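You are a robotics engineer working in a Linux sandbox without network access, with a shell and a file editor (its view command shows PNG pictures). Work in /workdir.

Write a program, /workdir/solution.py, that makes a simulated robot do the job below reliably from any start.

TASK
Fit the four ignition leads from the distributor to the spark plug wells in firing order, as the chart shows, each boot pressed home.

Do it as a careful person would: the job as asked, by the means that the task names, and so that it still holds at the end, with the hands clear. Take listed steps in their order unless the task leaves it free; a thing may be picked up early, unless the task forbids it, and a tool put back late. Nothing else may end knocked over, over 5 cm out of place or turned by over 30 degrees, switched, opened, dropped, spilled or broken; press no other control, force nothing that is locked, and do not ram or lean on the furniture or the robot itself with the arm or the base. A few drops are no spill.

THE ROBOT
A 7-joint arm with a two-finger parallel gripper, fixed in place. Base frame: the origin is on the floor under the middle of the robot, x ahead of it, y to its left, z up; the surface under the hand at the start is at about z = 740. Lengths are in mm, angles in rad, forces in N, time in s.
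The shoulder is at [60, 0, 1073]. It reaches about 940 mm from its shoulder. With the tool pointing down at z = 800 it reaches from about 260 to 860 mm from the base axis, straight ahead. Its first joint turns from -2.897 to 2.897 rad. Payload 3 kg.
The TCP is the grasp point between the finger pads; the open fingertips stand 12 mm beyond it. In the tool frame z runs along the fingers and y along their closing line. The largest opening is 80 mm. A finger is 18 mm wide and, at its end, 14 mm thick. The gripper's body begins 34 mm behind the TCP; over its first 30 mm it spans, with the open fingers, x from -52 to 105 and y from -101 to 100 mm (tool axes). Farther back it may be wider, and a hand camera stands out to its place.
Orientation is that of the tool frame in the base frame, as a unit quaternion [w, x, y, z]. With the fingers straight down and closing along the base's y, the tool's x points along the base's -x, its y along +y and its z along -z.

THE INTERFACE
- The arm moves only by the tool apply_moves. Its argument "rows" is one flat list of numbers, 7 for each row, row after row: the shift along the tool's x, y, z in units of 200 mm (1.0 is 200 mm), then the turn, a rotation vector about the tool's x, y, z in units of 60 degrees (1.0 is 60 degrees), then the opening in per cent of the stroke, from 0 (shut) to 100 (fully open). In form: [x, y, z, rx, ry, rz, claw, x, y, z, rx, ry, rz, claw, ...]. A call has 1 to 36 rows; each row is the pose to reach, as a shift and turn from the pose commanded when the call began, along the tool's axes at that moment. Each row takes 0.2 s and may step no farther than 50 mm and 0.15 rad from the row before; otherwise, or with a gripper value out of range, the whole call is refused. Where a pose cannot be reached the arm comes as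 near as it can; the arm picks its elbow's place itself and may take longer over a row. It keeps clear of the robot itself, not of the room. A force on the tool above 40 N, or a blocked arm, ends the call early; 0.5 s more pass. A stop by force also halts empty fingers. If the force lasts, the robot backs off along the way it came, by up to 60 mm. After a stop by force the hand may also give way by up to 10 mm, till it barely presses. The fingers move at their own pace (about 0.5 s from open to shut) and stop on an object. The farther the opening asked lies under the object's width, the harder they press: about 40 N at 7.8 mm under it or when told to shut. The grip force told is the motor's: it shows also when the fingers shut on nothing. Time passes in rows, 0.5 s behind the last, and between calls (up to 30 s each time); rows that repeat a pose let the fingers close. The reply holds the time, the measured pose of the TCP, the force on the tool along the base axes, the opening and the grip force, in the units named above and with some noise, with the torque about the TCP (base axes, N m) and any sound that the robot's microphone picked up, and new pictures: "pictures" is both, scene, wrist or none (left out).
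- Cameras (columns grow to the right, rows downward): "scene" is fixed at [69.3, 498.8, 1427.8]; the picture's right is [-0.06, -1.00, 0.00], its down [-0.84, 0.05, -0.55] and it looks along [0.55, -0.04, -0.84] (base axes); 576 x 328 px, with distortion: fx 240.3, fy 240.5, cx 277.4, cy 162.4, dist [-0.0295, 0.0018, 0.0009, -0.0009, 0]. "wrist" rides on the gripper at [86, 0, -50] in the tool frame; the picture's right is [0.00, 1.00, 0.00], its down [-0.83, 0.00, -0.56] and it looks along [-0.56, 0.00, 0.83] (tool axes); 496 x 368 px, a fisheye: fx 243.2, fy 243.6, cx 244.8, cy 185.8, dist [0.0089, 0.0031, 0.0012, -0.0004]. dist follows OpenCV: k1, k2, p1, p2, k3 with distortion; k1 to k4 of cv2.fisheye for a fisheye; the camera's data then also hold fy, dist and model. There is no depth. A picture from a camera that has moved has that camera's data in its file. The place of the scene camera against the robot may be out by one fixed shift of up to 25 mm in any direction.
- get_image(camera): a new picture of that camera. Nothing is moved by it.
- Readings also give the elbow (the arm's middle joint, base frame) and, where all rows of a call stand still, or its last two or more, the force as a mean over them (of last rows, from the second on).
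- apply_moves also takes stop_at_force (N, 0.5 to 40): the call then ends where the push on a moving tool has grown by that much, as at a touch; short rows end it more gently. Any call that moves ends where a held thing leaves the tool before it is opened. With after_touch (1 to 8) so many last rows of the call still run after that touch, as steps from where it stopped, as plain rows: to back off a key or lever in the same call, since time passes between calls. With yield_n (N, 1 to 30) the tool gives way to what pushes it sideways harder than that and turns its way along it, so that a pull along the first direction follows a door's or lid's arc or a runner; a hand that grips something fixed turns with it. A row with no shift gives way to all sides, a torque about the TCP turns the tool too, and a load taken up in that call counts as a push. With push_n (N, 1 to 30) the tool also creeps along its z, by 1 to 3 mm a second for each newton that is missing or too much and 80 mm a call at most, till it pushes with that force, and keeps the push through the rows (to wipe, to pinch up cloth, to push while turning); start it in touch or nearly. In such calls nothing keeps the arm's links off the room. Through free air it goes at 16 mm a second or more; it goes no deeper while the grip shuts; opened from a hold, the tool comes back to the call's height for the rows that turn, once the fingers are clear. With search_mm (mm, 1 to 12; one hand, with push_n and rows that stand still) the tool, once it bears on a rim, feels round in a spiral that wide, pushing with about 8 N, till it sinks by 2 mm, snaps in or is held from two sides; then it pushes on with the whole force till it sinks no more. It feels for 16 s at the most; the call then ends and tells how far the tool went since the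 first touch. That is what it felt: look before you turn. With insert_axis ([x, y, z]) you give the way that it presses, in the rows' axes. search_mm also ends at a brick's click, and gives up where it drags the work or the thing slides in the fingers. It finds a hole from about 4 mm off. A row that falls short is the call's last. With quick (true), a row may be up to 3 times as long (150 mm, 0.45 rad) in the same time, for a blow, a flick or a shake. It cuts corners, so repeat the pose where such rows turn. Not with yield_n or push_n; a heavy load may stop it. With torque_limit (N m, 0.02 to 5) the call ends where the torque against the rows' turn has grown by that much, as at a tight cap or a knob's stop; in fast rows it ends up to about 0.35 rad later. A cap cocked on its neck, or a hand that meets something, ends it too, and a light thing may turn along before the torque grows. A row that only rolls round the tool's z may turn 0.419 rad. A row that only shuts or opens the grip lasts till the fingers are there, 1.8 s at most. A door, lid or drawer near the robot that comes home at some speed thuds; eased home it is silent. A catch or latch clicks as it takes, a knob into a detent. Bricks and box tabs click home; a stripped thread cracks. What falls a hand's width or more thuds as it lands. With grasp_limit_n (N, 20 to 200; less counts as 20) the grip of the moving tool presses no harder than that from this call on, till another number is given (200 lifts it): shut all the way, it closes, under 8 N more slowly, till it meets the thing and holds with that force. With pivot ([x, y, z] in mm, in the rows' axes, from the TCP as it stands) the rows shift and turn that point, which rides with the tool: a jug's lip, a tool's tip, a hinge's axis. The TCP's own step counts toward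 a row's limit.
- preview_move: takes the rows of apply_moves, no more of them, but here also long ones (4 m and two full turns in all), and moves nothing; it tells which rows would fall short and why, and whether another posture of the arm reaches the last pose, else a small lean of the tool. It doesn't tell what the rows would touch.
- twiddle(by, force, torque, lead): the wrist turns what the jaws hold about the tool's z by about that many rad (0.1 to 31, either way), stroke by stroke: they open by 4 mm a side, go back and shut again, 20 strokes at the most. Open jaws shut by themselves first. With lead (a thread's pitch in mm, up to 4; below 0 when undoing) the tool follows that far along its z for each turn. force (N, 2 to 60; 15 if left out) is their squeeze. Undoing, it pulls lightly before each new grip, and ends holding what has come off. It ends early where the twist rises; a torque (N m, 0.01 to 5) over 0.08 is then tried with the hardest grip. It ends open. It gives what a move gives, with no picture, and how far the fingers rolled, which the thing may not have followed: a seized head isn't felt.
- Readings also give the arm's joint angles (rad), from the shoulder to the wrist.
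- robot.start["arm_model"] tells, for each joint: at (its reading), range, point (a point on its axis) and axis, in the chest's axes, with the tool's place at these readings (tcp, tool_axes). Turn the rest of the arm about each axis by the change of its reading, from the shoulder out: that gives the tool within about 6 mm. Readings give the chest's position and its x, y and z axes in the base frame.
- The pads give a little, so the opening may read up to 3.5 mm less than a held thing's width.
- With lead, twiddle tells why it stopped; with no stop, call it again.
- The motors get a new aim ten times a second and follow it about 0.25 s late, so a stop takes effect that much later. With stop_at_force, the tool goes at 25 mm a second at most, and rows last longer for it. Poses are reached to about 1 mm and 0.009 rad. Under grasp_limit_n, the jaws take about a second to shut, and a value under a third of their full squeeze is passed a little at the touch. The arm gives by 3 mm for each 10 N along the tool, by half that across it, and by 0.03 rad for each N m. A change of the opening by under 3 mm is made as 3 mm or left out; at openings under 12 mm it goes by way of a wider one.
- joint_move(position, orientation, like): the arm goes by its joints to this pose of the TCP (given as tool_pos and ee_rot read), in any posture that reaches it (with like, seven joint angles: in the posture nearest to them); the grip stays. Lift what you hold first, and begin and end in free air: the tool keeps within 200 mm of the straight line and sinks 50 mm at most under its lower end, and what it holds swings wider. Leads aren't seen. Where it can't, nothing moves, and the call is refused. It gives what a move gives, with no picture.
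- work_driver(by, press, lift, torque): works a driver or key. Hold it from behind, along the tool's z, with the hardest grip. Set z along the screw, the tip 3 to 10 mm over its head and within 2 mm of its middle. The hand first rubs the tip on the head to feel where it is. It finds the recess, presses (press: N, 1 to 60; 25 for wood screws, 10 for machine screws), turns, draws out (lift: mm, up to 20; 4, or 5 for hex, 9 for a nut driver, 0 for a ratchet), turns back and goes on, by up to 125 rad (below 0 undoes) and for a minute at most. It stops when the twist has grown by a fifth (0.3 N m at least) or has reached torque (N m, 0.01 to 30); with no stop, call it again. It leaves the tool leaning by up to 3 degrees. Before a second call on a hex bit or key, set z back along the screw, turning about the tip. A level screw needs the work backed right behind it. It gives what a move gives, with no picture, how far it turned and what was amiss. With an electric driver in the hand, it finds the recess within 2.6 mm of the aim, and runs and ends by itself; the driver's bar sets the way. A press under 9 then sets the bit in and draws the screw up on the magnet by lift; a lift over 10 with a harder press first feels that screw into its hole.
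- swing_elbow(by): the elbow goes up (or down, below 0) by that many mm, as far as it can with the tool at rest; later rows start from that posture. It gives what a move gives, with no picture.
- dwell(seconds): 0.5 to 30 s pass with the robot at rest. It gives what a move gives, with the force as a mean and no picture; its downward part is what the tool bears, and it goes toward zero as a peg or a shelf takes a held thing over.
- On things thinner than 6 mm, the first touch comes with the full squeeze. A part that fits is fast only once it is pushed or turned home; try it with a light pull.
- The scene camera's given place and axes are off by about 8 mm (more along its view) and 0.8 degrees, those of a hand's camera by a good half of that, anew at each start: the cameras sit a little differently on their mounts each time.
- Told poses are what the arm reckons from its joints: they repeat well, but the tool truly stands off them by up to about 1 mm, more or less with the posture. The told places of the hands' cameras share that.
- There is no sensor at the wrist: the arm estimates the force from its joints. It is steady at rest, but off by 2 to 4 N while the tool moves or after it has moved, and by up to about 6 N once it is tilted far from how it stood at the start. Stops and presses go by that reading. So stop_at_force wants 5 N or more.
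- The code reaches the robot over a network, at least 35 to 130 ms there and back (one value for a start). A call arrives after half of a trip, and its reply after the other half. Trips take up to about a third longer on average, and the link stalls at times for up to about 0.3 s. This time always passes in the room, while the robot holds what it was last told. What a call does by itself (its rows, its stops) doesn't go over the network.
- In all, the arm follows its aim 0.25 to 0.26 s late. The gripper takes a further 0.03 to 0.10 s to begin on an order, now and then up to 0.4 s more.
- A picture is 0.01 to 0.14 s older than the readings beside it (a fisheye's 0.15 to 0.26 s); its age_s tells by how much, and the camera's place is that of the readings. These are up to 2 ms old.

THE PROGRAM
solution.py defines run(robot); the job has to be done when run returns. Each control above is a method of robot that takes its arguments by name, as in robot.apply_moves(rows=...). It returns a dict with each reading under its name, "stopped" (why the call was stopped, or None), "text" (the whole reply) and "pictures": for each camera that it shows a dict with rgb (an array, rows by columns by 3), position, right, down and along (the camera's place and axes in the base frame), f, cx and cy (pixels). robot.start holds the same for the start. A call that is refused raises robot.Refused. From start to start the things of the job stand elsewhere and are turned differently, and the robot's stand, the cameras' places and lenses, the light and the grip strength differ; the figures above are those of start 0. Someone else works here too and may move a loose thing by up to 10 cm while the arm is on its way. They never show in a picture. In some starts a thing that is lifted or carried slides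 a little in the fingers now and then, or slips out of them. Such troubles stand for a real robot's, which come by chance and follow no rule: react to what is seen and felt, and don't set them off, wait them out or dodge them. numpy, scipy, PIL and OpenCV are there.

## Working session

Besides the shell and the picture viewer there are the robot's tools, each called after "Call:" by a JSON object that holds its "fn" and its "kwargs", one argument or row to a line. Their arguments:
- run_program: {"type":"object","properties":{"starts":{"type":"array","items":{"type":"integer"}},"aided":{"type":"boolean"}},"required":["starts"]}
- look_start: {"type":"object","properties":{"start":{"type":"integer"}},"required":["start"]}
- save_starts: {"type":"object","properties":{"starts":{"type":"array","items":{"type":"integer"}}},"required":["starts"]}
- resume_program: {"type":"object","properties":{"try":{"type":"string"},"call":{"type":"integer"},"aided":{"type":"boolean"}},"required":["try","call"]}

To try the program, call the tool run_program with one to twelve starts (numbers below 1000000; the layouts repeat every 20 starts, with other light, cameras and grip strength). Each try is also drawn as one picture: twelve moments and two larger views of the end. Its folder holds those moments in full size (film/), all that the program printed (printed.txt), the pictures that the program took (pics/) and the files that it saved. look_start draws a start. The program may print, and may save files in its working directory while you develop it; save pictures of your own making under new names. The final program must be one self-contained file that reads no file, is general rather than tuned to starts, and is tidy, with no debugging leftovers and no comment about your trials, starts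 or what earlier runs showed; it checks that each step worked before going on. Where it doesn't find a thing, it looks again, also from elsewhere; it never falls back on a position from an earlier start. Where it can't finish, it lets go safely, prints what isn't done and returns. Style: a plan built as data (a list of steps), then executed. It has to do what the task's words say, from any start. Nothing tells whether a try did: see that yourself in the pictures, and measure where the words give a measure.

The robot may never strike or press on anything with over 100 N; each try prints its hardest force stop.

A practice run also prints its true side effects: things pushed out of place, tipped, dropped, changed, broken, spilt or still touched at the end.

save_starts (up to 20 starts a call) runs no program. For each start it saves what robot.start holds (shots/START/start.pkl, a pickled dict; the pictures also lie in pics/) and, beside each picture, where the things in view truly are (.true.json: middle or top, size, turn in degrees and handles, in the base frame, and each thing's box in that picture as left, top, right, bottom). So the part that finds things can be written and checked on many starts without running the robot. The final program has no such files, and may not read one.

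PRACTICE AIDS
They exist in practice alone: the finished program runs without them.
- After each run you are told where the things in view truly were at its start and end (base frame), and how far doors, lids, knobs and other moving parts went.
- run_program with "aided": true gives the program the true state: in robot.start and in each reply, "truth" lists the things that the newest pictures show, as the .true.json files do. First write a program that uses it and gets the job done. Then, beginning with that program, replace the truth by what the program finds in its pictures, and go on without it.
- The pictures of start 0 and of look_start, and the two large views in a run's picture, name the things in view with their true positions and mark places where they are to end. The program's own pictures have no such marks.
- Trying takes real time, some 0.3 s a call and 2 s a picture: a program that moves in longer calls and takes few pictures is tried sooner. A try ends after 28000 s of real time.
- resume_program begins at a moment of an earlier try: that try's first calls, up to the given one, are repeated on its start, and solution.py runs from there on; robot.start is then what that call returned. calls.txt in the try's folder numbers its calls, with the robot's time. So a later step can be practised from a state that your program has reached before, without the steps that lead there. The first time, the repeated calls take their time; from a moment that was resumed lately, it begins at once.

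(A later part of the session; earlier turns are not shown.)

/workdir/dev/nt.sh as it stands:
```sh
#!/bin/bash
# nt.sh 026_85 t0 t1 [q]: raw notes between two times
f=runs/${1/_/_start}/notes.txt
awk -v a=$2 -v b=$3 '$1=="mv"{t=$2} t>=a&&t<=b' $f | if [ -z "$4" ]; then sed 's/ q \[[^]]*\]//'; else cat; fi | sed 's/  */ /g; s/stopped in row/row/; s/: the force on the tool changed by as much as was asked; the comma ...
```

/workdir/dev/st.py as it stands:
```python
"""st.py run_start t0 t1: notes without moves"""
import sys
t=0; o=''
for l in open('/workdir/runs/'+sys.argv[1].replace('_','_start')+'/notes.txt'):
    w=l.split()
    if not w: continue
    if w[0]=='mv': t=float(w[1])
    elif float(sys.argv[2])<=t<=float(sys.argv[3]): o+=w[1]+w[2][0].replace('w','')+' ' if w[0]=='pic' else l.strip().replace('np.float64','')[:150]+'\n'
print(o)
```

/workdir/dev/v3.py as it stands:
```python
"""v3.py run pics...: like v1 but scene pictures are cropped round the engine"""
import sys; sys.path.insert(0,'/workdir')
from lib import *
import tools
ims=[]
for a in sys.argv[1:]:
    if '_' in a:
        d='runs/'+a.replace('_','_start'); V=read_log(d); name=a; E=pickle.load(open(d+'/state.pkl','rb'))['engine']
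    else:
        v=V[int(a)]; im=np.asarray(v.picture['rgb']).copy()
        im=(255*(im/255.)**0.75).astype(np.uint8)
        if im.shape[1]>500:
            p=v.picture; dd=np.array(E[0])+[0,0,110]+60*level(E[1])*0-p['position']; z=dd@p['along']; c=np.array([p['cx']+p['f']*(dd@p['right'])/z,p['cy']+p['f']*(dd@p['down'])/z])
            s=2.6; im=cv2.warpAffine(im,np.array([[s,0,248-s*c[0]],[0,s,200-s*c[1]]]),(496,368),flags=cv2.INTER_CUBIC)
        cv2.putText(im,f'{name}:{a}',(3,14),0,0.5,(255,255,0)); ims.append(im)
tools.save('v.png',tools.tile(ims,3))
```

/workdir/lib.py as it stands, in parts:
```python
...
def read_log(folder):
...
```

```bash
cd /workdir && python dev/st.py 028_119 520 960 | cut -c1-220 | head -120
```

```text
STEP seat the third lead's plug boot 0 522.80
49 50 51 52 53 found plug boot [180.9 -90.1 -56.2] [-0.63 -0.76  0.17] 0.85
found plug boot [355.8 -98.5 -59.7] [ 0.61 -0.79 -0.06] 0.82
found distributor boot [ 218.1 -112.7  -60.7] [-0.11 -0.99  0.04] 0.82
found distributor boot [396.8 -61.8 -60.4] [ 0.62 -0.79  0.03] 0.74
pairs [(22, (0.37)), (181, (0.32)), (108, (0.11)), (54, (0.46))]
loose ['pd-1', 'pd-1']
choices [(12, 60), (87, -3)]
54 55 truth study est-true [-0.15 -0.03 -1.48] tilt 97.76 98 yaw 92.00
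move cost 88.17 alpha 110 [21.3  0.   2.9] [229, -40, -47] h-5 t[-15, -28] -> [229, -40, 305] h-5 t[0, 0] q [ 1.83  0.68 -1.17  2.55  2.    0.83 -1.64
refused [ 2.68  0.74 -2.32  2.52  1.14  1.08 -0.93]
refused [ 2.68  0.74 -2.32  2.52  1.14  1.08 -0.93]
56 57s hang ahead/left/up [-61.3  -7.7  18.1] tilt 116
move cost 16.26 alpha 110 [21.1  0.   3.2] [412, -191, 490] h-32 t[0, 0] -> [435, -59, -55] h-32 t[0, -20] q [ 2.    0.73 -2.37  1.88  0.5   1.8  -0.6
58 59 60 61 62 found plug boot [ 400.8 -120.2  -63. ] [-0.62 -0.76 -0.2 ] 0.82
found distributor boot [ 380.8 -102.   -57. ] [-0.67 -0.72  0.2 ] 0.80
found distributor boot [494.  -51.2 -42.1] [-0.38 -0.9   0.22] 0.78
pairs [(27, (0.5)), (101, (0.31))]
loose ['pd1', 'd1']
choices [(82, 46), (83, -48)]
63 64 move cost 75.25 alpha 90 [19.  0.  2.] [500, -34, -41] h-15 t[7, 8] -> [500, -34, 305] h-15 t[0, 0] q [ 0.25  0.54 -0.04  1.96 -0.21  0.73 -0.14]
65 ready 0.63
66 TROUBLE the fingers did not close on the distributor boot alone
67 68s STEP seat the third lead's plug boot 1 704.30
69 70 71 72 73 found plug boot [ 439.7 -148.7  -65. ] [-0.28 -0.95 -0.16] 0.76
found distributor boot [383.7 -99.4 -58.6] [-0.66 -0.74  0.14] 0.73
found plug boot [503.1 -54.  -59.5] [-0.14 -0.93 -0.33] 0.73
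pairs [(60, (0.44)), (102, (-0.01))]
loose ['pd1', 'p-1']
choices [(20, 51), (90, -11)]
74 75 truth study est-true [-0.09  0.86 -1.71] tilt 90.00 90 yaw 112.00
move cost 19.71 alpha 45 [ 8.3  0.  18.6] [444, -132, -53] h-23 t[0, 45] -> [444, -132, 305] h-23 t[0, 0] q [ 0.2   0.72 -0.    1.72 -0.13  1.49 -0.13
76 ready 0.83
77 move cost 17.17 alpha 45 [ 8.1  0.  19.7] [-16, -135, 490] h165 t[0, 0] -> [-121, 8, 20] h165 t[0, -45] q [ 1.2  -0.41 -0.    1.91 -0.    1.64 -2.46]
landing [-72. -16.   0.]
78 truth held est-true [-5.96 -3.3  -2.38] tilt 0.24 20 yaw -103.00
try [ 0.05 -1.21 -1.73]
try [-0.59  0.28 -2.01]
try [ 1.4   9.17 -1.71]
try [ 2.14  0.62 -1.59]
try [-2.52  0.08 -1.98]
try [-5.69 -0.06 -2.72]
try [13.4 -0.9  3. ]
try [17.6  0.3 -4.9]
wall True [-0.17  0.26  0.06] [-1.03 -1.36  1.13]
press [-0.5 -0.2 22.3] 4 [-3.  -1.   0.8]
press [-0.5 -0.8 22.5] 4 [-3.3 -0.7  4.2]
TROUBLE the boot is not home yet
79 80s STEP seat the third lead's plug boot 2 831.00
81 82 83 84 85 86 87 88 standout plug boot 9.75 0.05
89 90 91 92 93 found plug boot [500.7 -68.9 -62.2] [ 0.64 -0.74 -0.22] 0.73
found distributor boot [ 458.7 -100.7  -66.6] [ 0.61 -0.78 -0.13] 0.69
pairs [(52, (0.39))]
94 95 96 97 found plug boot [-124.6  -11.5   24.3] [ 0.11  0.45 -0.89] 0.78
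found distributor boot [ 458.1 -100.7  -65.9] [ 0.61 -0.78 -0.15] 0.63
found plug boot [501.3 -68.5 -61. ] [ 0.68 -0.68 -0.26] 0.62
found plug boot [-102.   -62.5  -38.7] [ 0.09  0.66 -0.75] 0.62
found distributor boot [-101.9  -48.2   -2.8] [0.09 0.98 0.16] 0.60
found plug boot [-12.8  55.2 -38. ] [ 0.66 -0.33  0.67] 0.58
found distributor boot [-40.1 118.2  31.6] [-0.89 -0.38 -0.27] 0.58
pairs [(94, (0.65)), (200, (-0.02)), (52, (0.47)), (11, (0.12)), (246, (-0.03)), (166, (-0.06)), (135, (-0.09))]
loose ['pd1']
choices [(38, -187)]
98 99 truth study est-true [-0.62 -0.27 -0.09] tilt 27.55 28 yaw -98.00
move cost 37.71 alpha 70 [17.2  0.   8.4] [-130, -19, 39] h-123 t[-35, -63] -> [-130, -19, 305] h-123 t[0, 0] q [ 0.08  0.73  1.61  1.79 -0.73  1.44 -
```

```bash
cd /workdir && dev/nt.sh 028_119 560 830 | cut -c1-200 | grep -v found | head -120; python dev/v3.py 028_119 55 57 62 64 66 68
```

```text
 mv 561.60 [ 412.9 301.8 1113.8] err [-0.12 -0.21 0.31] F [0.2 0.2 0.2] w 79.80 
 mv 565.70 [457.9 240.7 862.6] err [-0.45 -0.5 -0.44] F [0.5 0.1 0. ] w 79.80 
 pic 55 wrist
 truth study est-true [-0.15 -0.03 -1.48] tilt 97.76 98 yaw 92.00
 mv 571.30 [457.5 240.2 862.2] err [0.1 0. 0.3] F [0.7 0.4 0. ] w 35.90 
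 move cost 88.17 alpha 110 [21.3 0. 2.9] [229, -40, -47] h-5 t[-15, -28] -> [229, -40, 305] h-5 t[0, 0]
 mv 573.20 [431.9 178.8 813.4] err [-0.07 -0.48 -0.47] F [-0.5 -0.2 0.2] w 35.90 
 mv 574.90 [441. 144.8 841.2] err [ 0.19 -0.16 0.39] F [ 0.6 -0.2 0.6] w 35.90 
 refused [ 2.68 0.74 -2.32 2.52 1.14 1.08 -0.93]
 mv 580.00 [ 499.4 166.7 1153.8] err [ 0.8 0.94 -0.19] F [-0.7 1.1 -0.6] w 35.90 
 refused [ 2.68 0.74 -2.32 2.52 1.14 1.08 -0.93]
 mv 582.80 [ 499.3 166.9 1153.8] err [-0.51 -0.18 0.31] F [-0.7 0.2 -0.3] w 35.90 
 mv 586.10 [ 465.9 311.3 1026.4] err [ 0.07 0.19 -0.66] F [0.6 1.4 0.2] w 35.90 
 mv 588.10 [444. 255.6 816.7] err [ 0.11 -0.77 -0.2 ] F [ 1.9 0.4 -0.1] w 35.90 
 mv 589.60 [444.1 254.8 816.5] err [0.1 0.3 0.2] F [ 1.6 0.9 -0.1] w 19.90 
 mv 593.40 [448.1 279.5 761.8] err [-0.12 -0.37 0.08] F [1.1 0.1 0.6] w 19.90 
 pic 56 wrist
 mv 595.10 [448. 279.1 761.9] err [ 0.1 -0.1 0.1] F [ 1. -0.2 0.6] w 5.20 
 mv 601.10 [ 448.1 279.5 1113.8] err [0.28 0.53 0.11] F [ 1.1 0.3 -1.8] w 5.20 
 pic 57 scene
 hang ahead/left/up [-61.3 -7.7 18.1] tilt 116
 mv 604.90 [ 448.4 280. 1298.8] err [-0.4 0.9 -0.29] F [ 0.6 -0.3 -1.5] w 5.20 
 move cost 16.26 alpha 110 [21.1 0. 3.2] [412, -191, 490] h-32 t[0, 0] -> [435, -59, -55] h-32 t[0, -20]
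 mv 606.80 [ 470.8 44.2 1298.8] err [ 0.06 -0.37 0.11] F [-0.8 -0.4 -0.4] w 5.20 
 mv 614.70 [580.3 120.8 769.6] err [ 13.7 -64.8 68.1] F [ 0.6 -1.3 -1. ] w 5.20 
 mv 617.10 [580.3 120.8 769.6] err [ 0.41 -0.2 0.2 ] F [ 1. -1.5 0.2] w 5.00 
 mv 618.80 [580.3 120.8 753.6] err [ 0.61 -0.1 6.2 ] F [ 0. -0.9 3.2] w 5.00 row 5 touch 
 mv 619.60 [580.9 120.7 763.8] err [-0.4 -0.2 -0.6] F [-0.1 -1. 0.9] w 5.00 
 mv 620.80 [580.5 120.5 763.2] err [0. 0. 0.2] F [-0.3 -1.1 0.4] w 14.90 
 mv 633.70 [ 574.9 119.2 1113.8] err [ -0. -0.8 -44.5] F [ 0.6 -0.9 -0.6] w 14.90 
 mv 636.10 [ 574.9 119.2 1113.8] err [ 0.76 0.88 -0.69] F [-1.1 -0.4 0.5] w 14.90 
 mv 638.90 [573.2 119.3 950.2] err [ 0.33 -0.31 -0.21] F [-1.3 -0.2 0. ] w 14.90 
 mv 641.10 [580.6 183.2 964.6] err [-0.11 0.22 -0.11] F [-1.2 -0.8 -0.6] w 14.90 
 mv 642.70 [580.5 183.4 964.5] err [0. 0.1 0. ] F [-1.2 -0.7 -0.6] w 79.80 
 pic 58 wrist
 mv 645.60 [488.7 296.3 988.8] err [0.21 0.12 0.11] F [ 0.1 -0.7 -0.7] w 79.80 
 pic 59 wrist
 mv 648.20 [ 247.9 436.7 1062.4] err [-0.36 -0.33 0.11] F [-0.6 -0.9 0. ] w 79.80 
 pic 60 wrist
 mv 650.60 [153.8 637.1 974.6] err [-0.42 0.43 0.09] F [ 0. -1.2 -0.4] w 79.80 
 pic 61 wrist
 mv 653.10 [ 24.1 738.6 964.6] err [ 0.36 0.07 -0.31] F [ 0.3 -0.4 1. ] w 79.80 
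 pic 62 wrist
 pairs [(27, np.float64(0.5)), (101, np.float64(0.31))]
 loose ['pd1', 'd1']
 choices [(82, 46), (83, -48)]
 mv 665.80 [ 488.6 563.5 1045.6] err [ 1.01 -0.84 0.37] F [-0.2 -0.1 -0.9] w 79.80 
 mv 668.50 [ 703.4 146.5 1113.8] err [-0.35 0.95 0.31] F [ 0.4 -0.9 -0.6] w 79.80 
 mv 670.00 [758.4 159. 873.5] err [-0.18 1.15 -0.34] F [-1. 0.5 1.6] w 79.80 
 pic 63 wrist
 mv 673.90 [773.7 60.3 873.5] err [0. 0.56 0.46] F [-0.3 -0.4 -0.1] w 79.80 
 pic 64 wrist
 mv 677.40 [773.7 60.9 874. ] err [ 0. 0.1 -0.1] F [-0.3 -0.4 -0.2] w 35.70 
 move cost 75.25 alpha 90 [19. 0. 2.] [500, -34, -41] h-15 t[7, 8] -> [500, -34, 305] h-15 t[0, 0]
 mv 680.10 [646.9 103.2 826.3] err [ 0.11 -0.52 0.14] F [-1.2 0.5 0.2] w 35.70 
 pic 65 wrist
 ready 0.63
 mv 681.70 [647. 102.7 826.4] err [-0.1 0.1 -0.1] F [-1.2 0.4 0.2] w 28.60 
 mv 685.30 [643.7 92.5 767.3] err [0.51 1.42 1.49] F [-1.9 1.4 4.6] w 28.80 
 pic 66 wrist
 mv 686.30 [644.2 93.9 768.8] err [-0.2 -0.8 -0.1] F [-1.8 1.6 8.2] w 18.50 row 1: the force on the tool passed its limit at 40 N (the readings are from af 
 mv 687.70 [644. 93.1 768.7] err [0.1 0.1 0.3] F [-0.8 0.7 1.6] w 28.60 
 TROUBLE the fingers did not close on the distributor boot alone
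 pic 67 wrist
 pic 68 scene
 mv 689.10 [644.1 93.2 769. ] err [0. 0. 0.] F [-0.8 0.7 1.5] w 28.60 
 mv 701.30 [ 645.6 98.9 1113.8] err [ 0.8 1. -60.9] F [-0.2 0.1 -1.3] w 28.60 
 mv 704.30 [ 645.6 98.9 1113.8] err [-0.82 -0.74 0.21] F [-0.4 -1.2 -1.9] w 28.60 
STEP seat the third lead's plug boot 1 704.30
 mv 706.20 [563.1 175.7 968.2] err [-0.79 -0.17 -0.18] F [-0.3 -0.4 -0.2] w 28.60 
 mv 707.80 [562.3 175.5 968. ] err [0.6 0.3 0.1] F [-0.7 -1.1 -0.2] w 79.80 
 pic 69 wrist
 mv 710.60 [ 465.9 297. 1007.1] err [-0.17 0.14 0.14] F [ 0. -0.2 -1. ] w 79.80 
 pic 70 wrist
 mv 713.30 [ 237.7 476.6 1109.4] err [-0.2 -0.27 0.33] F [-1.1 -1.2 -0.9] w 79.80 
 pic 71 wrist
 mv 715.40 [131.8 634.1 983.2] err [-0.34 -0.36 -0.28] F [-0.8 -1.2 -0.2] w 79.80 
 pic 72 wrist
 mv 717.60 [ 3.1 721.4 958.7] err [-0.79 0.11 -0.28] F [ 0.1 -1.3 0.5] w 79.80 
 pic 73 wrist
 pairs [(60, np.float64(0.44)), (102, np.float64(-0.01))]
 loose ['pd1', 'p-1']
 choices [(20, 51), (90, -11)]
 mv 728.50 [ 431.9 491.2 1070.2] err [-0.26 0.98 -0.02] F [-0.3 -0.8 -0.7] w 79.80 
 mv 731.20 [ 519.4 91.7 1113.8] err [ 0.04 0.78 -0.69] F [-0.1 0.9 -0.2] w 79.80 
 mv 733.50 [519.4 91.7 887.1] err [ 0.34 -0.22 0.02] F [ 0. -0.9 0.4] w 79.80 
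 pic 74 wrist
 mv 737.90 [526.5 19.5 891.8] err [-0.24 0.01 0.48] F [-0.2 0.2 -0.1] w 79.80 
 pic 75 wrist
 truth study est-true [-0.09 0.86 -1.71] tilt 90.00 90 yaw 112.00
 mv 741.50 [526.3 19.5 892.3] err [ 0.1 0. -0.1] F [-0. 0.1 -0. ] w 36.10 
 move cost 19.71 alpha 45 [ 8.3 0. 18.6] [444, -132, -53] h-23 t[0, 45] -> [444, -132, 305] h-23 t[0, 0]
 mv 743.80 [557. 71.6 811. ] err [ 0.04 -0.03 -0.52] F [-1.5 -0.1 -0.2] w 36.10 
 pic 76 wrist
 ready 0.83
 mv 745.30 [557. 71.6 810.5] err [-0.1 0.1 0.2] F [-1.6 -0.1 -0.2] w 32.10 
 mv 748.90 [535.7 62.9 755.6] err [0.39 0.18 0.61] F [-1.8 0.4 0.4] w 32.10 
 pic 77 wrist
 mv 750.40 [536.1 63.1 756.2] err [0.2 0. 0.4] F [-1.6 0.4 0.5] w 11.30 
 mv 757.00 [ 535.7 62.9 1113.8] err [-0.51 0.08 -0.79] F [-0.4 0.4 -0.2] w 11.30 HEARD thud
 mv 760.70 [ 535.2 63. 1298.8] err [ 1.2 -0.1 0.21] F [-0.6 0.3 -1.3] w 11.30 
 move cost 17.17 alpha 45 [ 8.1 0. 19.7] [-16, -135, 490] h165 t[0, 0] -> [-121, 8, 20] h165 t[0, -45]
 mv 765.10 [ 208.1 385.9 1298.8] err [ 0.05 -0.29 -0.09] F [-0.5 -1.6 -0.9] w 11.30 
 landing [-72. -16. 0.]
 mv 773.00 [234.8 561.3 865. ] err [ 23.8 -0.2 111.6] F [-1.1 0.2 -2. ] w 11.10 
 mv 776.20 [234.8 561.3 865. ] err [-0.47 -0.38 0.24] F [-2.3 -1.7 0.5] w 17.20 
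 pic 78 wrist
 truth held est-true [-5.96 -3.3 -2.38] tilt 0.24 20 yaw -103.00
 mv 779.00 [234.8 561.3 848. ] err [-0.46 1.11 7.24] F [-2.7 -1.1 0.6] w 17.40 row 11 touch 
 try [ 0.05 -1.21 -1.73]
 mv 782.00 [234.8 561.3 847.6] err [0.34 0.01 7.41] F [-2.8 0.6 0.6] w 17.40 row 11 touch 
 try [-0.59 0.28 -2.01]
 mv 787.30 [239.1 552.8 847.1] err [-0.56 -0.1 8.1 ] F [-2.2 -0.2 1.7] w 17.40 row 22 touch 
 try [ 1.4 9.17 -1.71]
 mv 790.80 [233.5 560.2 846.1] err [ 0.58 -0.22 9.12] F [-3.1 -1. 1.3] w 17.40 row 13 touch 
 try [ 2.14 0.62 -1.59]
 mv 793.60 [236.6 562.3 846.5] err [-0.26 -0.03 8.57] F [-3.3 -1.2 0. ] w 17.40 row 10 touch 
 try [-2.52 0.08 -1.98]
 mv 796.50 [236.6 562.3 847.1] err [0.25 0.17 7.63] F [-1.8 -1.6 0.1] w 17.40 row 10 touch 
 try [-5.69 -0.06 -2.72]
```

View /workdir/tmp/v.png

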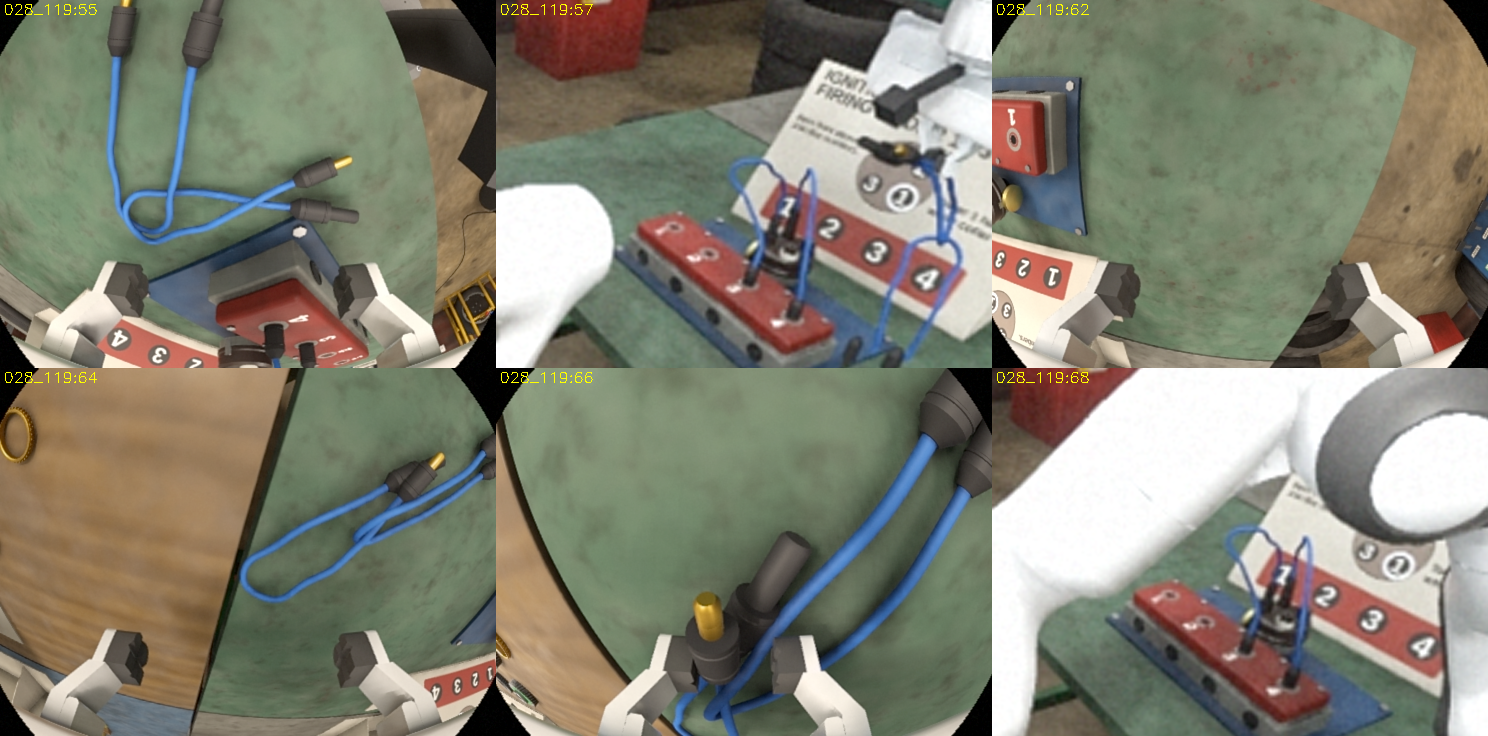

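```bash
cd /workdir && ls runs | tr '\n' ' '; echo; grep -l "thud" runs/*/notes.txt; python dev/s.py 020 59 2>/dev/null; python dev/s.py 024 59 2>/dev/null
```

```text
002_start0 003_start0 004_start0 005_start0 006_start0 007_start0 008_start0 008_start1 008_start2 008_start3 008_start4 008_start5 008_start6 008_start7 008_start8 008_start9 009_start0 010_start0 010_start8 010_start9 011_start0 011_start4 011_start8 011_start9 012_start8 013_start0 013_start2 013_start5 013_start8 014_start0 014_start2 014_start5 014_start8 015_start2 015_start5 015_start8 016_start5 016_start8 017_start1 017_start11 017_start12 017_start15 017_start3 017_start4 017_start7 017_start9 018_start1 018_start11 018_start12 018_start3 018_start4 018_start5 018_start7 018_start9 019_start20 019_start22 019_start23 019_start24 019_start25 019_start26 019_start27 019_start29 019_start31 019_start32 019_start34 019_start38 020_start41 020_start43 020_start44 020_start45 020_start48 020_start49 020_start51 020_start52 020_start54 020_start55 020_start57 020_start59 021_start59 022_start59 023_start44 024_start60 024_start62 024_start64 024_start66 024_start67 024_start68 024_start69 024_start70 024_start73 024_start76 024_start77 024_start78 025_start67 026_start82 026_start85 026_start88 026_start90 026_start93 026_start97 027_start10 027_start2 028_start100 028_start101 028_start103 028_start104 028_start107 028_start109 028_start112 028_start114 028_start115 028_start117 028_start118 028_start119 
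runs/013_start0/notes.txt
runs/013_start2/notes.txt
runs/017_start12/notes.txt
runs/017_start4/notes.txt
runs/017_start7/notes.txt
runs/017_start9/notes.txt
runs/019_start23/notes.txt
runs/019_start24/notes.txt
runs/019_start25/notes.txt
runs/019_start31/notes.txt
runs/020_start48/notes.txt
runs/020_start49/notes.txt
runs/020_start57/notes.txt
runs/024_start60/notes.txt
runs/024_start67/notes.txt
runs/024_start77/notes.txt
runs/026_start82/notes.txt
runs/026_start88/notes.txt
runs/028_start119/notes.txt
== 59 All four leads are fitted. 
1P@31 c35a-70 c40a-70 helderr4 d7 p-1 | 1D@140 f c5a50 d4 p-0 
2P@228 c19a-70 c13a-70 refu d6 p8 p3 p1 | 2D@368 f c4a50 d6 p-0 prev prev prev 
3P@470 c84a-90 c17a-90 F40 c39a90 c9a90 refu refu refu refu !arm found no way c9a90 | 3P.1@688 c12a-70 ready0.58 c5a-70 refu refu refu refu !arm found no way c7a-70 | 3P.2@800 c12a-70 c13a-70 d1 p-1 | 3D@891 f c25a40 d4 p-1 
4P@996 c39a90 c6a90 c9a40 c24a40 refu d4 p-0 | 4D@1194 f c27a40 d8 p-0 | check @1312 | stand @1328
```

```bash
cd /workdir && cat dev/v1.py; cat > /tmp/z.py <<'EOF'
import sys; sys.path.insert(0,'/workdir')
from lib import *
V=read_log('/workdir/runs/028_start119')
ims=[]
for i,box in ((54,None),(55,(80,150,240,270))):
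    im=np.clip(V[i].rgb,0,255).astype(np.uint8) if hasattr(V[i],'rgb') else None
    if box: im=im[box[1]:box[3],box[0]:box[2]]
    ims.append(cv2.resize(im,(800,600),interpolation=cv2.INTER_CUBIC))
cv2.imwrite('/workdir/tmp/v.png',np.hstack(ims)[...,::-1])
EOF
python /tmp/z.py
```

```text
import sys; sys.path.insert(0,'/workdir')
from lib import *
import tools
ims=[]
for a in sys.argv[1:]:
    if '_' in a: V=read_log('runs/'+a.replace('_','_start')); name=a
    else:
        im=np.asarray(V[int(a)].picture['rgb']).copy()
        im=(255*(im/255.)**0.75).astype(np.uint8)
        im=cv2.resize(im,(496,368),interpolation=cv2.INTER_CUBIC); cv2.putText(im,f'{name}:{a}',(3,14),0,0.5,(255,255,0)); ims.append(im)
tools.save('v.png',tools.tile(ims,3))Traceback (most recent call last):
  File "/tmp/z.py", line 8, in <module>
    ims.append(cv2.resize(im,(800,600),interpolation=cv2.INTER_CUBIC))
               ~~~~~~~~~~^^^^^^^^^^^^^^^^^^^^^^^^^^^^^^^^^^^^^^^^^^^^
cv2.error: OpenCV(4.12.0) /io/opencv/modules/imgproc/src/resize.cpp:4208: error: (-215:Assertion failed) !ssize.empty() in function 'resize'
```

View /workdir/tmp/v.png

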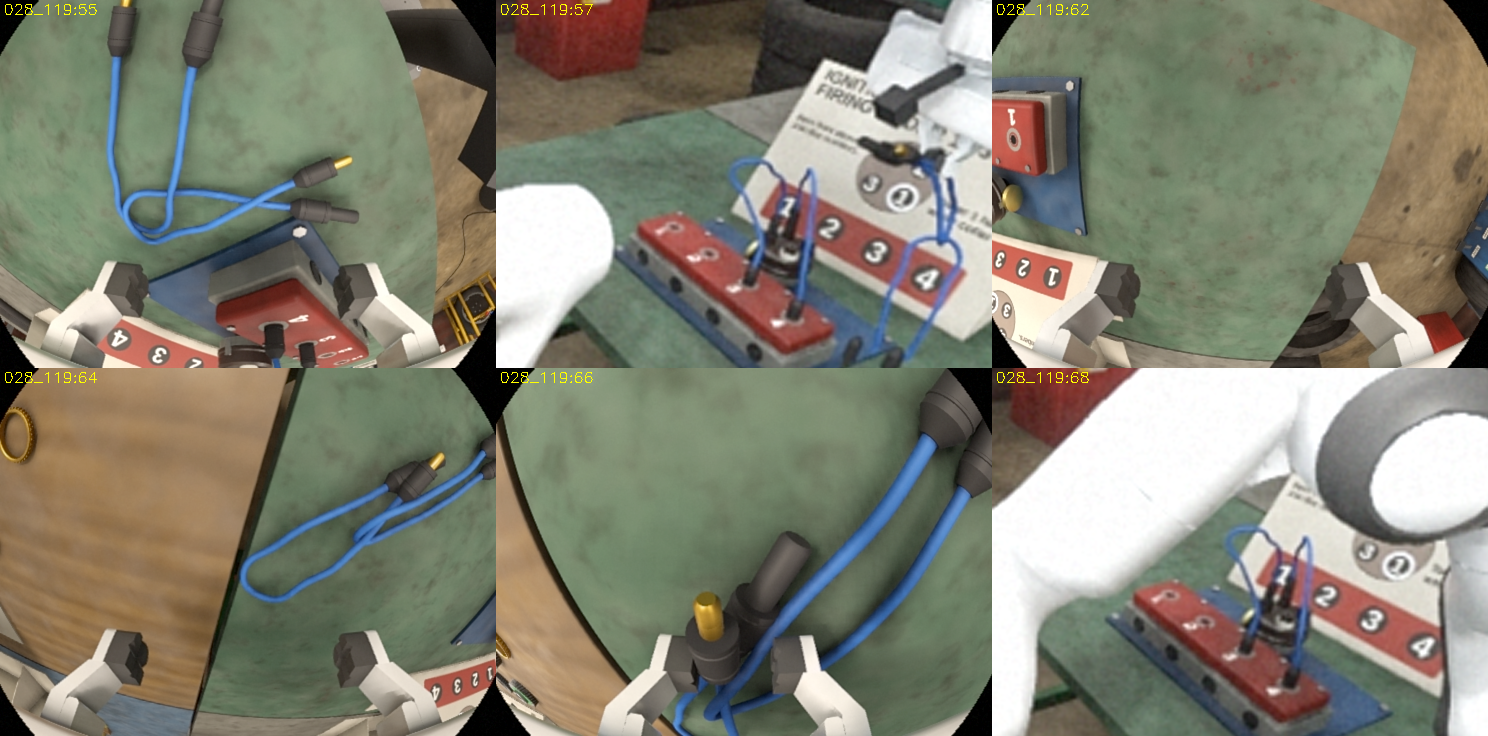

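```bash
cd /workdir && cat > /tmp/z.py <<'EOF'
import sys; sys.path.insert(0,'/workdir')
from lib import *
V=read_log('/workdir/runs/028_start119')
ims=[]
for i,box in ((54,None),(55,(80,150,240,270))):
    im=np.asarray(V[i].picture['rgb']).copy()
    if box: im=im[box[1]:box[3],box[0]:box[2]]
    ims.append(cv2.resize(im,(800,600),interpolation=cv2.INTER_CUBIC))
cv2.imwrite('/workdir/tmp/v.png',np.hstack(ims)[...,::-1])
EOF
python /tmp/z.py; python dev/st.py 020_59 470 700 | cut -c1-200
```

```text
STEP seat the third lead's plug boot 0 470.90
49 50 51 52 53 found plug boot [ 354.7 -103.6  -57.1] [ 0.6  -0.8   0.05] 0.87
found plug boot [180.8 -94.  -54. ] [-0.63 -0.76  0.18] 0.85
found distributor boot [ 216.9 -117.7  -60.1] [-0.13 -0.99 -0.05] 0.81
found distributor boot [395.4 -66.7 -57.7] [ 0.61 -0.79  0.09] 0.79
pairs [(111, (-0.03)), (55, (0.53)), (24, (0.43)), (176, (0.05))]
loose ['pd-1', 'pd-1']
choices [(12, 60), (87, -4)]
54 55 truth study est-true [ 0.06 -0.93 -0.01] tilt 97.21 98 yaw 92.00
move cost 84.50 alpha -90 [-19.   0.   4.] [234, 11, -50] h163 t[15, 1] -> [234, 11, 305] h163 t[0, 0] q [-0.34  0.6   0.83  2.3  -0.4   0.44 -2.89]
56 57s hang ahead/left/up [105.3  -4.1 -57.9] tilt 57
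move cost 17.15 alpha -90 [-18.6   0.    4.1] [397, -183, 395] h167 t[0, 0] -> [454, -107, -61] h167 t[0, 0] q [-1.79  0.82  2.31  2.15 -0.57  1.6  -3
58 59 60 61 62 found plug boot [341.9 -99.2 -57.5] [ 0.71 -0.7   0.07] 0.88
found distributor boot [374.4 -63.4 -66.5] [ 0.73 -0.67 -0.11] 0.87
found plug boot [ 397.2 -209.8  -62.1] [-0.45 -0.87 -0.22] 0.69
pairs [(46, (0.46)), (167, (-0.11))]
loose ['pd-1', 'p-1']
choices [(12, 0), (39, -27)]
63 64 truth study est-true [ 0.39 -0.25 -0.51] tilt 90.00 90 yaw -90.00
move cost 38.65 alpha 90 [19.   0.   7.3] [405, -194, -53] h-45 t[0, 0] -> [405, -194, 305] h-45 t[0, 0] q [-1.22  0.55  1.15  2.59 -1.07  0.58  0.86]
65 ready 0.67
66 67s hang ahead/left/up [  82.2  -47.4 -253.6] tilt 19
move cost 8.97 alpha 90 [19.3  0.   6.8] [397, -183, 395] h-13 t[0, 0] -> [454, -106, -53] h-13 t[0, 0] q [ 0.97 -0.6  -0.62  2.18 -0.34  1.47 -0.11]
refused [-1.18  0.13  1.41  2.17 -0.15  1.52  0.06]
refused [-1.26  0.08  1.45  2.23 -0.1   1.42 -0.08]
refused [-0.74 -0.07  1.02  2.22 -0.27  1.39 -0.02]
refused [-0.77 -0.07  1.06  2.23 -0.25  1.38 -0.07]
TROUBLE the arm found no way
68 69s move cost 9.36 alpha 90 [19.3  0.   6.8] [397, -183, 395] h-13 t[0, 0] -> [454, -106, -53] h-13 t[0, 0] q [ 0.97 -0.6  -0.62  2.18 -0.34  1.47 -0.11]
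STEP seat the third lead's plug boot 1 688.30
70 71 72 73 
```

View /workdir/tmp/v.png

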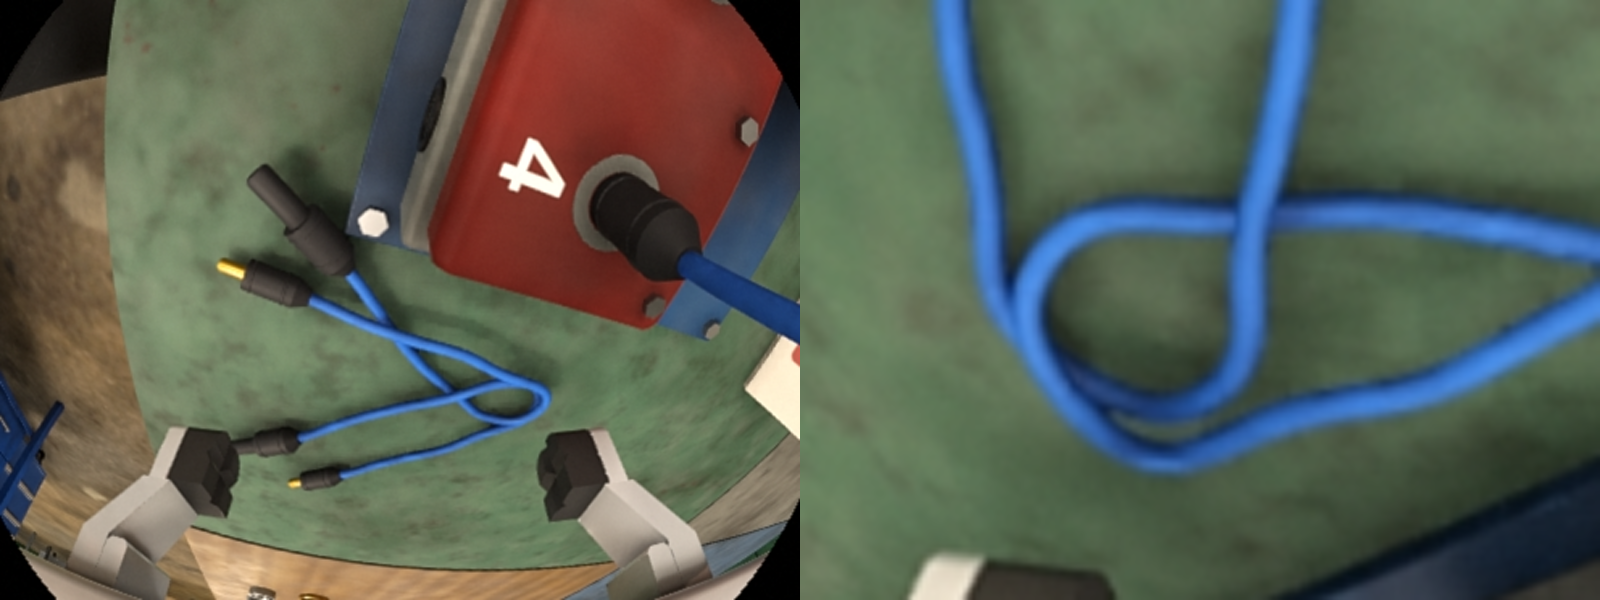

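```bash
cd /workdir && dev/nt.sh 028_107 345 410 | cut -c1-200 | grep -v found | head -40; echo ......; dev/nt.sh 028_107 675 945 | cut -c1-200 | grep -v found | head -130
```

```text
 mv 346.40 [ 417.5 249.6 1042.3] err [-0.22 0.13 -0.35] F [ 0.3 0.2 -0.7] w 80.00 
 pic 34 wrist
 mv 351.30 [ 391.3 322.4 1114.8] err [ 0.15 -0.25 -0.32] F [1.4 0.4 0. ] w 80.00 
 mv 352.60 [ 391.3 322.4 1014.5] err [ 0.25 -0.35 -0.02] F [ 1.1 -0.3 2.6] w 80.00 
 pic 35 wrist
 mv 354.50 [ 391.5 322.5 1114.8] err [ 0.15 0.49 -0.22] F [ 2.3 1. -2.1] w 80.00 
 mv 359.10 [ 430.9 278.8 1114.8] err [-0.33 0.7 0.18] F [ 1. 1.2 -0.4] w 80.00 
 mv 360.40 [430.9 278.8 991.3] err [0.07 0.4 0.45] F [-0.3 -0.1 1.9] w 80.00 
 pic 36 wrist
 free [np.float64(0.74), np.float64(0.74)] [69. 18. 1.] True
 truth free est-true [-0.46 0.43 0.31] tilt 18.43 19 yaw 4.00
 options 373 11.03 494 0.00
 NB costs 13.97 inf
 mv 374.20 [431. 279.2 991.7] err [-0.1 -0.2 0. ] F [-0.2 -0.2 1.9] w 35.80 
 move cost 13.97 alpha 40 [10.7 0. 15.8] [74, 30, 33] h147 t[-4, -58] -> [-19, 100, 45] h150 t[0, -40]
 mv 376.60 [ 453.8 341.3 1114.8] err [ 0. -0.01 -0.22] F [-0.1 0.9 -0.6] w 35.80 
 mv 382.40 [453.8 341.3 879.1] err [-0.1 0.79 0.64] F [-1. 3.7 2.2] w 35.80 
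 mv 384.60 [453.8 341.3 846.6] err [-0.7 -0.51 -0.46] F [-2.6 2.8 0.2] w 35.80 
 mv 386.10 [453.1 340.8 846.1] err [0. 0. 0.1] F [-2.7 2.8 0.2] w 28.80 
 mv 388.40 [423.1 333.2 842.7] err [0.51 0.33 0.4 ] F [-0.6 4.4 -1.2] w 28.80 
 pic 37 wrist
 mv 390.00 [423.6 333.5 843.1] err [ 0.1 -0.2 -0.1] F [-0.6 4.4 -1.3] w 0.00 
 mv 391.40 [423.7 333.3 843. ] err [0. 0.1 0. ] F [-0.7 4.4 -1.3] w 29.10 
 TROUBLE the fingers did not close on the distributor boot alone
 pic 38 wrist
 pic 39 scene
 mv 393.00 [423.7 333.4 843. ] err [0. 0. 0.] F [-0.7 4.4 -1.2] w 29.10 
 mv 405.20 [ 454.4 341.7 1114.8] err [ -0.9 -0. -15.5] F [-0.3 0.2 -1.2] w 29.10 
 mv 406.50 [ 454.4 341.7 1114.8] err [-0.46 0.16 -0.12] F [ 1.5 1.2 -1.1] w 29.10 
STEP seat the first lead's distributor boot 1 406.50
......
 mv 678.30 [ 422. 285.9 1014.5] err [ 0.18 -0.34 0.08] F [0.3 1.8 0.5] w 80.00 
 pic 66 wrist
 free [np.float64(0.64)] [82. 22. 1.] True
 truth free est-true [-0.85 -0.06 0.04] tilt 5.98 6 yaw 120.00
 options 468 6.13 450 0.00
 NB costs 23.64 inf
 mv 691.60 [ 422.2 285.6 1014.6] err [-0.2 0.3 -0.1] F [0.8 1.9 0.2] w 35.50 
 move cost 23.64 alpha 50 [ 9.9 0. 17.8] [85, 25, 35] h143 t[3, -45] -> [-14, 142, 45] h127 t[0, -50]
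 mv 693.10 [ 422.3 285.6 1114.8] err [-0.08 0.1 -0.32] F [1.2 1. 0.6] w 35.50 
 mv 695.70 [ 456.3 324.5 1114.8] err [-0.27 -0.08 -0.02] F [ 1.6 -0.1 1. ] w 35.50 
 mv 700.60 [456.3 324.5 891.4] err [0.53 0.12 0.2 ] F [-1.1 3.9 0.5] w 35.50 
 mv 702.90 [456.3 324.5 858.9] err [ 0.23 0.22 -0.6 ] F [-2.7 1.1 0.4] w 35.50 
 mv 704.30 [456.5 324.7 858.3] err [-0.3 0.1 0.2] F [-1.6 1.7 0.1] w 28.50 
 mv 706.60 [427.5 321.3 845.2] err [ 0.37 -0.02 1.72] F [1.6 2.9 1. ] w 28.80 
 pic 67 wrist
 mv 712.80 [427.9 321.3 846.9] err [-0.3 -0.4 -1.4] F [-0.6 3.3 0.2] w 0.00 
 mv 714.20 [427.6 320.9 845.5] err [ 0.1 -0.1 0. ] F [-0.6 2.8 -0.1] w 28.80 
 TROUBLE the fingers did not close on the distributor boot alone
 pic 68 wrist
 pic 69 scene
 mv 715.80 [427.7 320.8 845.5] err [0. 0. 0.] F [-0.6 2.7 -0.3] w 28.80 
 mv 728.20 [ 456.5 323.9 1114.8] err [-0.88 0.43 0.18] F [ 1.5 1.9 -0.5] w 29.10 
STEP seat the second lead's distributor boot 1 728.20
 mv 733.10 [ 396.5 470.4 1103.1] err [0.09 0. 0.14] F [0. 2.9 1.7] w 29.10 
 mv 734.80 [ 396.6 470.4 1103.2] err [-0.1 0. -0.2] F [-0.1 1.5 2.3] w 80.00 
 pic 70 wrist
 mv 737.40 [ 322.5 449.1 1065.7] err [-0.45 0.65 -0.08] F [1. 2.8 0.5] w 80.00 
 mv 739.30 [ 209.3 386.3 1003.1] err [-0.52 -0.19 0.39] F [ 1.8 -0.5 0.2] w 80.00 
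 pic 71 wrist
 mv 742.90 [ 318.4 315.4 1071.4] err [-0.23 -0.28 0.01] F [-1.6 1.7 0.1] w 80.00 
 pic 72 wrist
 mv 745.70 [ 398.5 302.5 1114.8] err [ 0.09 -0.22 -0.32] F [0.2 1. 0.1] w 80.00 
 mv 746.80 [ 398.5 302.5 1032.5] err [-0.21 0.18 0.25] F [2. 0.6 2. ] w 80.00 
 pic 73 wrist
 mv 748.60 [ 398.1 302.6 1114.8] err [ 0.3 -0.47 -0.22] F [ 0.6 0.6 -1.5] w 80.00 
 mv 753.00 [ 383.5 306.6 1114.8] err [-0.16 -0.13 -0.52] F [1.1 0.8 0.7] w 80.00 
 mv 754.30 [383.5 306.6 994.7] err [-0.36 -0.03 0.33] F [ 1.8 -1.1 2.4] w 80.00 
 pic 74 wrist
 mv 759.30 [ 422.8 268.9 1114.8] err [-0.34 0.16 -0.22] F [ 2. 2.8 -0.4] w 80.00 
 mv 760.60 [ 422.8 268.9 1005.9] err [-0.14 -0.24 -0.14] F [0.9 0.1 1.5] w 80.00 
 pic 75 wrist
 free [np.float64(0.68)] [65. 8. 1.] True
 truth free est-true [-0.01 -0.55 0.16] tilt 5.98 8 yaw 125.00
 options 467 22.16 450 0.00
 NB costs 31.63 inf
 mv 773.90 [ 422.7 268.7 1005.8] err [0. 0. 0.1] F [0.8 0.2 1.5] w 35.80 
 move cost 40.59 alpha 40 [ 6.6 0. 19.2] [62, 6, 36] h-68 t[-1, -34] -> [-26, 142, 45] h-120 t[0, -40]
 mv 775.30 [ 422.7 269.2 1114.8] err [-0.04 0.15 0.58] F [ 0.4 1.1 -2.4] w 35.80 
 mv 777.50 [ 502.4 328.5 1300.8] err [ 0.12 -0.64 -0.54] F [-0.4 1.1 1. ] w 35.80 
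 mv 779.80 [ 467. 368.8 1305.1] err [-0.05 0.41 -0.01] F [1.1 0.9 0.8] w 35.80 
 mv 783.50 [ 428.6 401.9 1314.2] err [-0.4 -0.02 -0.02] F [ 1.2 0.8 -0.3] w 35.80 
 refused [ 2.62 0.79 -2.06 2.23 0.69 1.41 0.66]
 mv 787.10 [ 377.6 346.7 1154.8] err [ 0.01 -0.36 -0.12] F [1.5 0.5 2.7] w 35.80 
 mv 790.00 [ 377.3 346.3 1154.3] err [ 0.07 -0.28 -0.2 ] F [-0.7 1. 0.6] w 35.80 
 mv 791.60 [ 376.2 343.4 1144.4] err [ 0.13 -0.02 -0.13] F [0.2 1.5 1.1] w 35.80 
 mv 792.70 [ 375. 340.6 1134.6] err [-0.19 0.14 -0.26] F [1.4 1.3 1.5] w 35.80 
 mv 794.70 [365.6 322.1 996.8] err [ 0.01 0.14 -0.05] F [-0.6 2.2 -0.6] w 35.80 
 refused [ 2.75 0.64 -2.13 2.22 0.54 1.34 0.77]
 mv 797.90 [ 383.5 341.1 1154.8] err [-0.04 -0.41 -0.02] F [ 0.4 1.1 -1.3] w 35.80 
 mv 800.70 [ 383.5 340.9 1154. ] err [-0.25 -0.21 0.53] F [ 0.7 1.1 -0.1] w 35.80 
 mv 802.70 [ 438.7 400.3 1301. ] err [-0.21 0.51 -0.49] F [ 0.5 -0.9 -1.1] w 35.80 
 mv 804.80 [ 433.4 402.6 1305.7] err [ 0.03 0.12 -0.5 ] F [ 2.3 1.2 -0.6] w 35.80 
 mv 808.10 [ 428.6 401.9 1314.2] err [ 0.1 -0.12 0.08] F [1.1 1.2 0. ] w 35.80 
 refused [ 2.62 0.79 -2.06 2.23 0.69 1.41 0.66]
 mv 811.70 [ 377.9 346.4 1154.8] err [-0.07 -0.5 0.18] F [1. 2.9 1.5] w 35.80 
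 mv 815.80 [372.9 313.1 964.8] err [-0.18 0.53 -0.01] F [-0.3 4.6 1.4] w 35.80 
 refused [ 2.62 0.79 -2.06 2.23 0.69 1.41 0.66]
 mv 818.50 [ 392. 332.9 1154.8] err [ 0.54 -0.72 0.68] F [ 1.1 -0.1 -0.5] w 35.80 
 mv 822.20 [ 372.6 334.9 1114.8] err [-0.31 -0.18 -0.22] F [0.6 2.1 2.5] w 35.80 
 mv 829.10 [372.6 334.9 881.8] err [0.69 0.82 0.01] F [0.8 0.8 2.4] w 35.80 
 mv 831.00 [372.6 334.9 861.8] err [-0.61 -0.18 0.01] F [ 2. -0.6 2.7] w 35.80 
 mv 832.20 [372. 334.7 861.8] err [-0.1 0. 0. ] F [ 2. -0.6 2.7] w 26.90 
 mv 834.60 [398.1 324.7 845.4] err [-0. 0.52 0.04] F [-1.8 0.4 4. ] w 26.90 
 pic 76 wrist
 mv 836.20 [398.1 325.2 845.4] err [-0.2 -0.2 0.7] F [-1.5 0. 4.3] w 14.40 
 mv 842.10 [430.9 483.2 878. ] err [ -33.7 -158.4 79.8] F [-1.4 3. -9.7] w 15.00 row 8 touch 
 TROUBLE the arm was stopped: row 8 touch now lies on the row's line, as far along as the tool got
 pic 77 wrist
 pic 78 scene
 mv 845.00 [398.1 324.7 865.4] err [ 2.3 -1.38 2.44] F [ 1.6 -1.8 4.6] w 15.00 
 mv 846.90 [398.1 324.7 845.4] err [ 0.4 -0.38 9.24] F [ 0.9 -1.7 5.8] w 14.40 row 6 touch 
 mv 847.80 [398.5 324.3 858.6] err [-0.1 0.1 -1.3] F [ 2.5 -1.4 -0.5] w 14.40 
 mv 849.20 [398.4 324.4 857.3] err [0.4 0.5 0.2] F [ 1.3 -0.2 0.7] w 24.30 
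 mv 861.00 [ 373.3 335.1 1114.8] err [ 0.03 -0.61 0.68] F [ 0.4 1.1 -1. ] w 23.70 
STEP seat the second lead's distributor boot 2 861.00
 mv 863.30 [ 405. 414.5 1154.6] err [-0.53 -0.03 -0.11] F [-1.8 2.3 -0.1] w 23.70 
 mv 865.10 [ 412.6 470.6 1087.5] err [-0.48 -0.07 -0.23] F [0.6 2.7 2.6] w 23.70 
 mv 866.80 [ 412.1 470.5 1087.3] err [ 0.2 -0.3 0. ] F [0.7 2.6 2.8] w 79.70 
 pic 79 wrist
 mv 869.30 [ 313. 492.3 1095. ] err [ 0.29 0.05 -0.15] F [ 1.3 0.8 -0.3] w 79.70 
 mv 871.20 [ 193.9 449.2 1071.8] err [ 0.32 -0.1 0.72] F [0.1 1.9 0.4] w 79.70 
 pic 80 wrist
 mv 874.30 [ 302.5 321.5 1072.7] err [ 0.5 -0.09 0.01] F [1. 2.9 0.5] w 79.70 
 pic 81 wrist
 mv 876.90 [ 437.5 237.6 1114.8] err [ 0.17 -0.34 0.48] F [-1.4 1.5 -0.9] w 79.70 
 mv 878.20 [437.5 237.6 994.5] err [-0.33 0.66 0.03] F [0.5 0.9 3.2] w 79.70 
 pic 82 wrist
 mv 880.20 [ 437.4 238.2 1114.8] err [-0.19 -0.07 0.58] F [-0.4 0.5 -0.5] w 79.70 
 mv 883.40 [ 374.9 323.5 1114.8] err [-0.62 -0.07 -0.22] F [ 1.6 -0.7 1.4] w 79.70 
 mv 884.70 [374.9 323.5 977.8] err [-0.02 0.43 -0.15] F [2.3 0.8 3.1] w 79.70 
 pic 83 wrist
 mv 887.00 [ 374.6 324.2 1114.8] err [-0.48 -0.17 0.08] F [ 1. -0.3 1.7] w 79.70 
 mv 890.50 [ 407.9 238.6 1114.8] err [-0.22 0.35 -0.32] F [1.9 0.8 2. ] w 79.70 
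 mv 891.80 [ 407.9 238.6 1006.2] err [-0.02 0.25 0.57] F [1.9 0. 1.2] w 79.70 
 pic 84 wrist
 free [np.float64(0.7)] [80. 21. 0.] True
 truth free est-true [-0.16 -0.25 -0.6 ] tilt 4.96 5 yaw 110.00
 options 467 50.65 450 0.00
 NB costs 63.68 inf
 mv 905.60 [ 407.9 238.8 1006.8] err [ 0.1 -0.1 -0.2] F [1.9 0.2 1.5] w 35.80 
 move cost 66.56 alpha 60 [12.8 0. 15.8] [83, 25, 35] h159 t[4, -56] -> [-14, 142, 45] h120 t[0, -60]
 mv 907.00 [ 408. 239.2 1114.8] err [-0.74 -0.18 -0.22] F [2.7 1.2 0.1] w 35.80 
 mv 910.50 [ 454.4 333.9 1114.8] err [-0.56 0.32 0.08] F [0.6 0.4 1. ] w 35.80 
 mv 915.80 [454.4 333.9 887.2] err [ 0.34 0.52 -0.71] F [-1.4 2.1 -0.8] w 35.80 
 mv 918.10 [454.4 333.9 854.7] err [ 0.04 -0.78 0.69] F [-1.5 3.8 1.1] w 35.80 
 mv 919.50 [454.4 333.1 855.4] err [ 0. 0.1 -0.1] F [-1.7 4.5 0.8] w 28.80 
 mv 922.00 [426.2 322.8 844.4] err [0.62 0.8 0.64] F [ 0.5 4.1 -1.6] w 28.80 
 pic 85 wrist
 mv 924.30 [426.8 323.6 845. ] err [-0.1 -0.6 -0.2] F [ 0.9 3.7 -0.6] w 5.10 
 mv 930.30 [426.7 323. 844.8] err [-0.2 0.1 0. ] F [-0.1 4.2 -1.8] w 29.10 
 TROUBLE the fingers did not close on the distributor boot alone
 pic 86 wrist
 pic 87 scene
 mv 931.90 [426.5 323.1 844.8] err [0. 0. 0.] F [-0.1 4.2 -1.9] w 29.10 
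 mv 944.40 [ 454.7 334.1 1114.8] err [-1.75 0.56 -0.22] F [ 1.5 1.2 -0.7] w 29.10 
STEP seat the second lead's distributor boot 3 944.40
```

```bash
cd /workdir && python dev/v3.py 028_107 36 37 38 66 67 68 84 85 86
```

```text
(no output)
```

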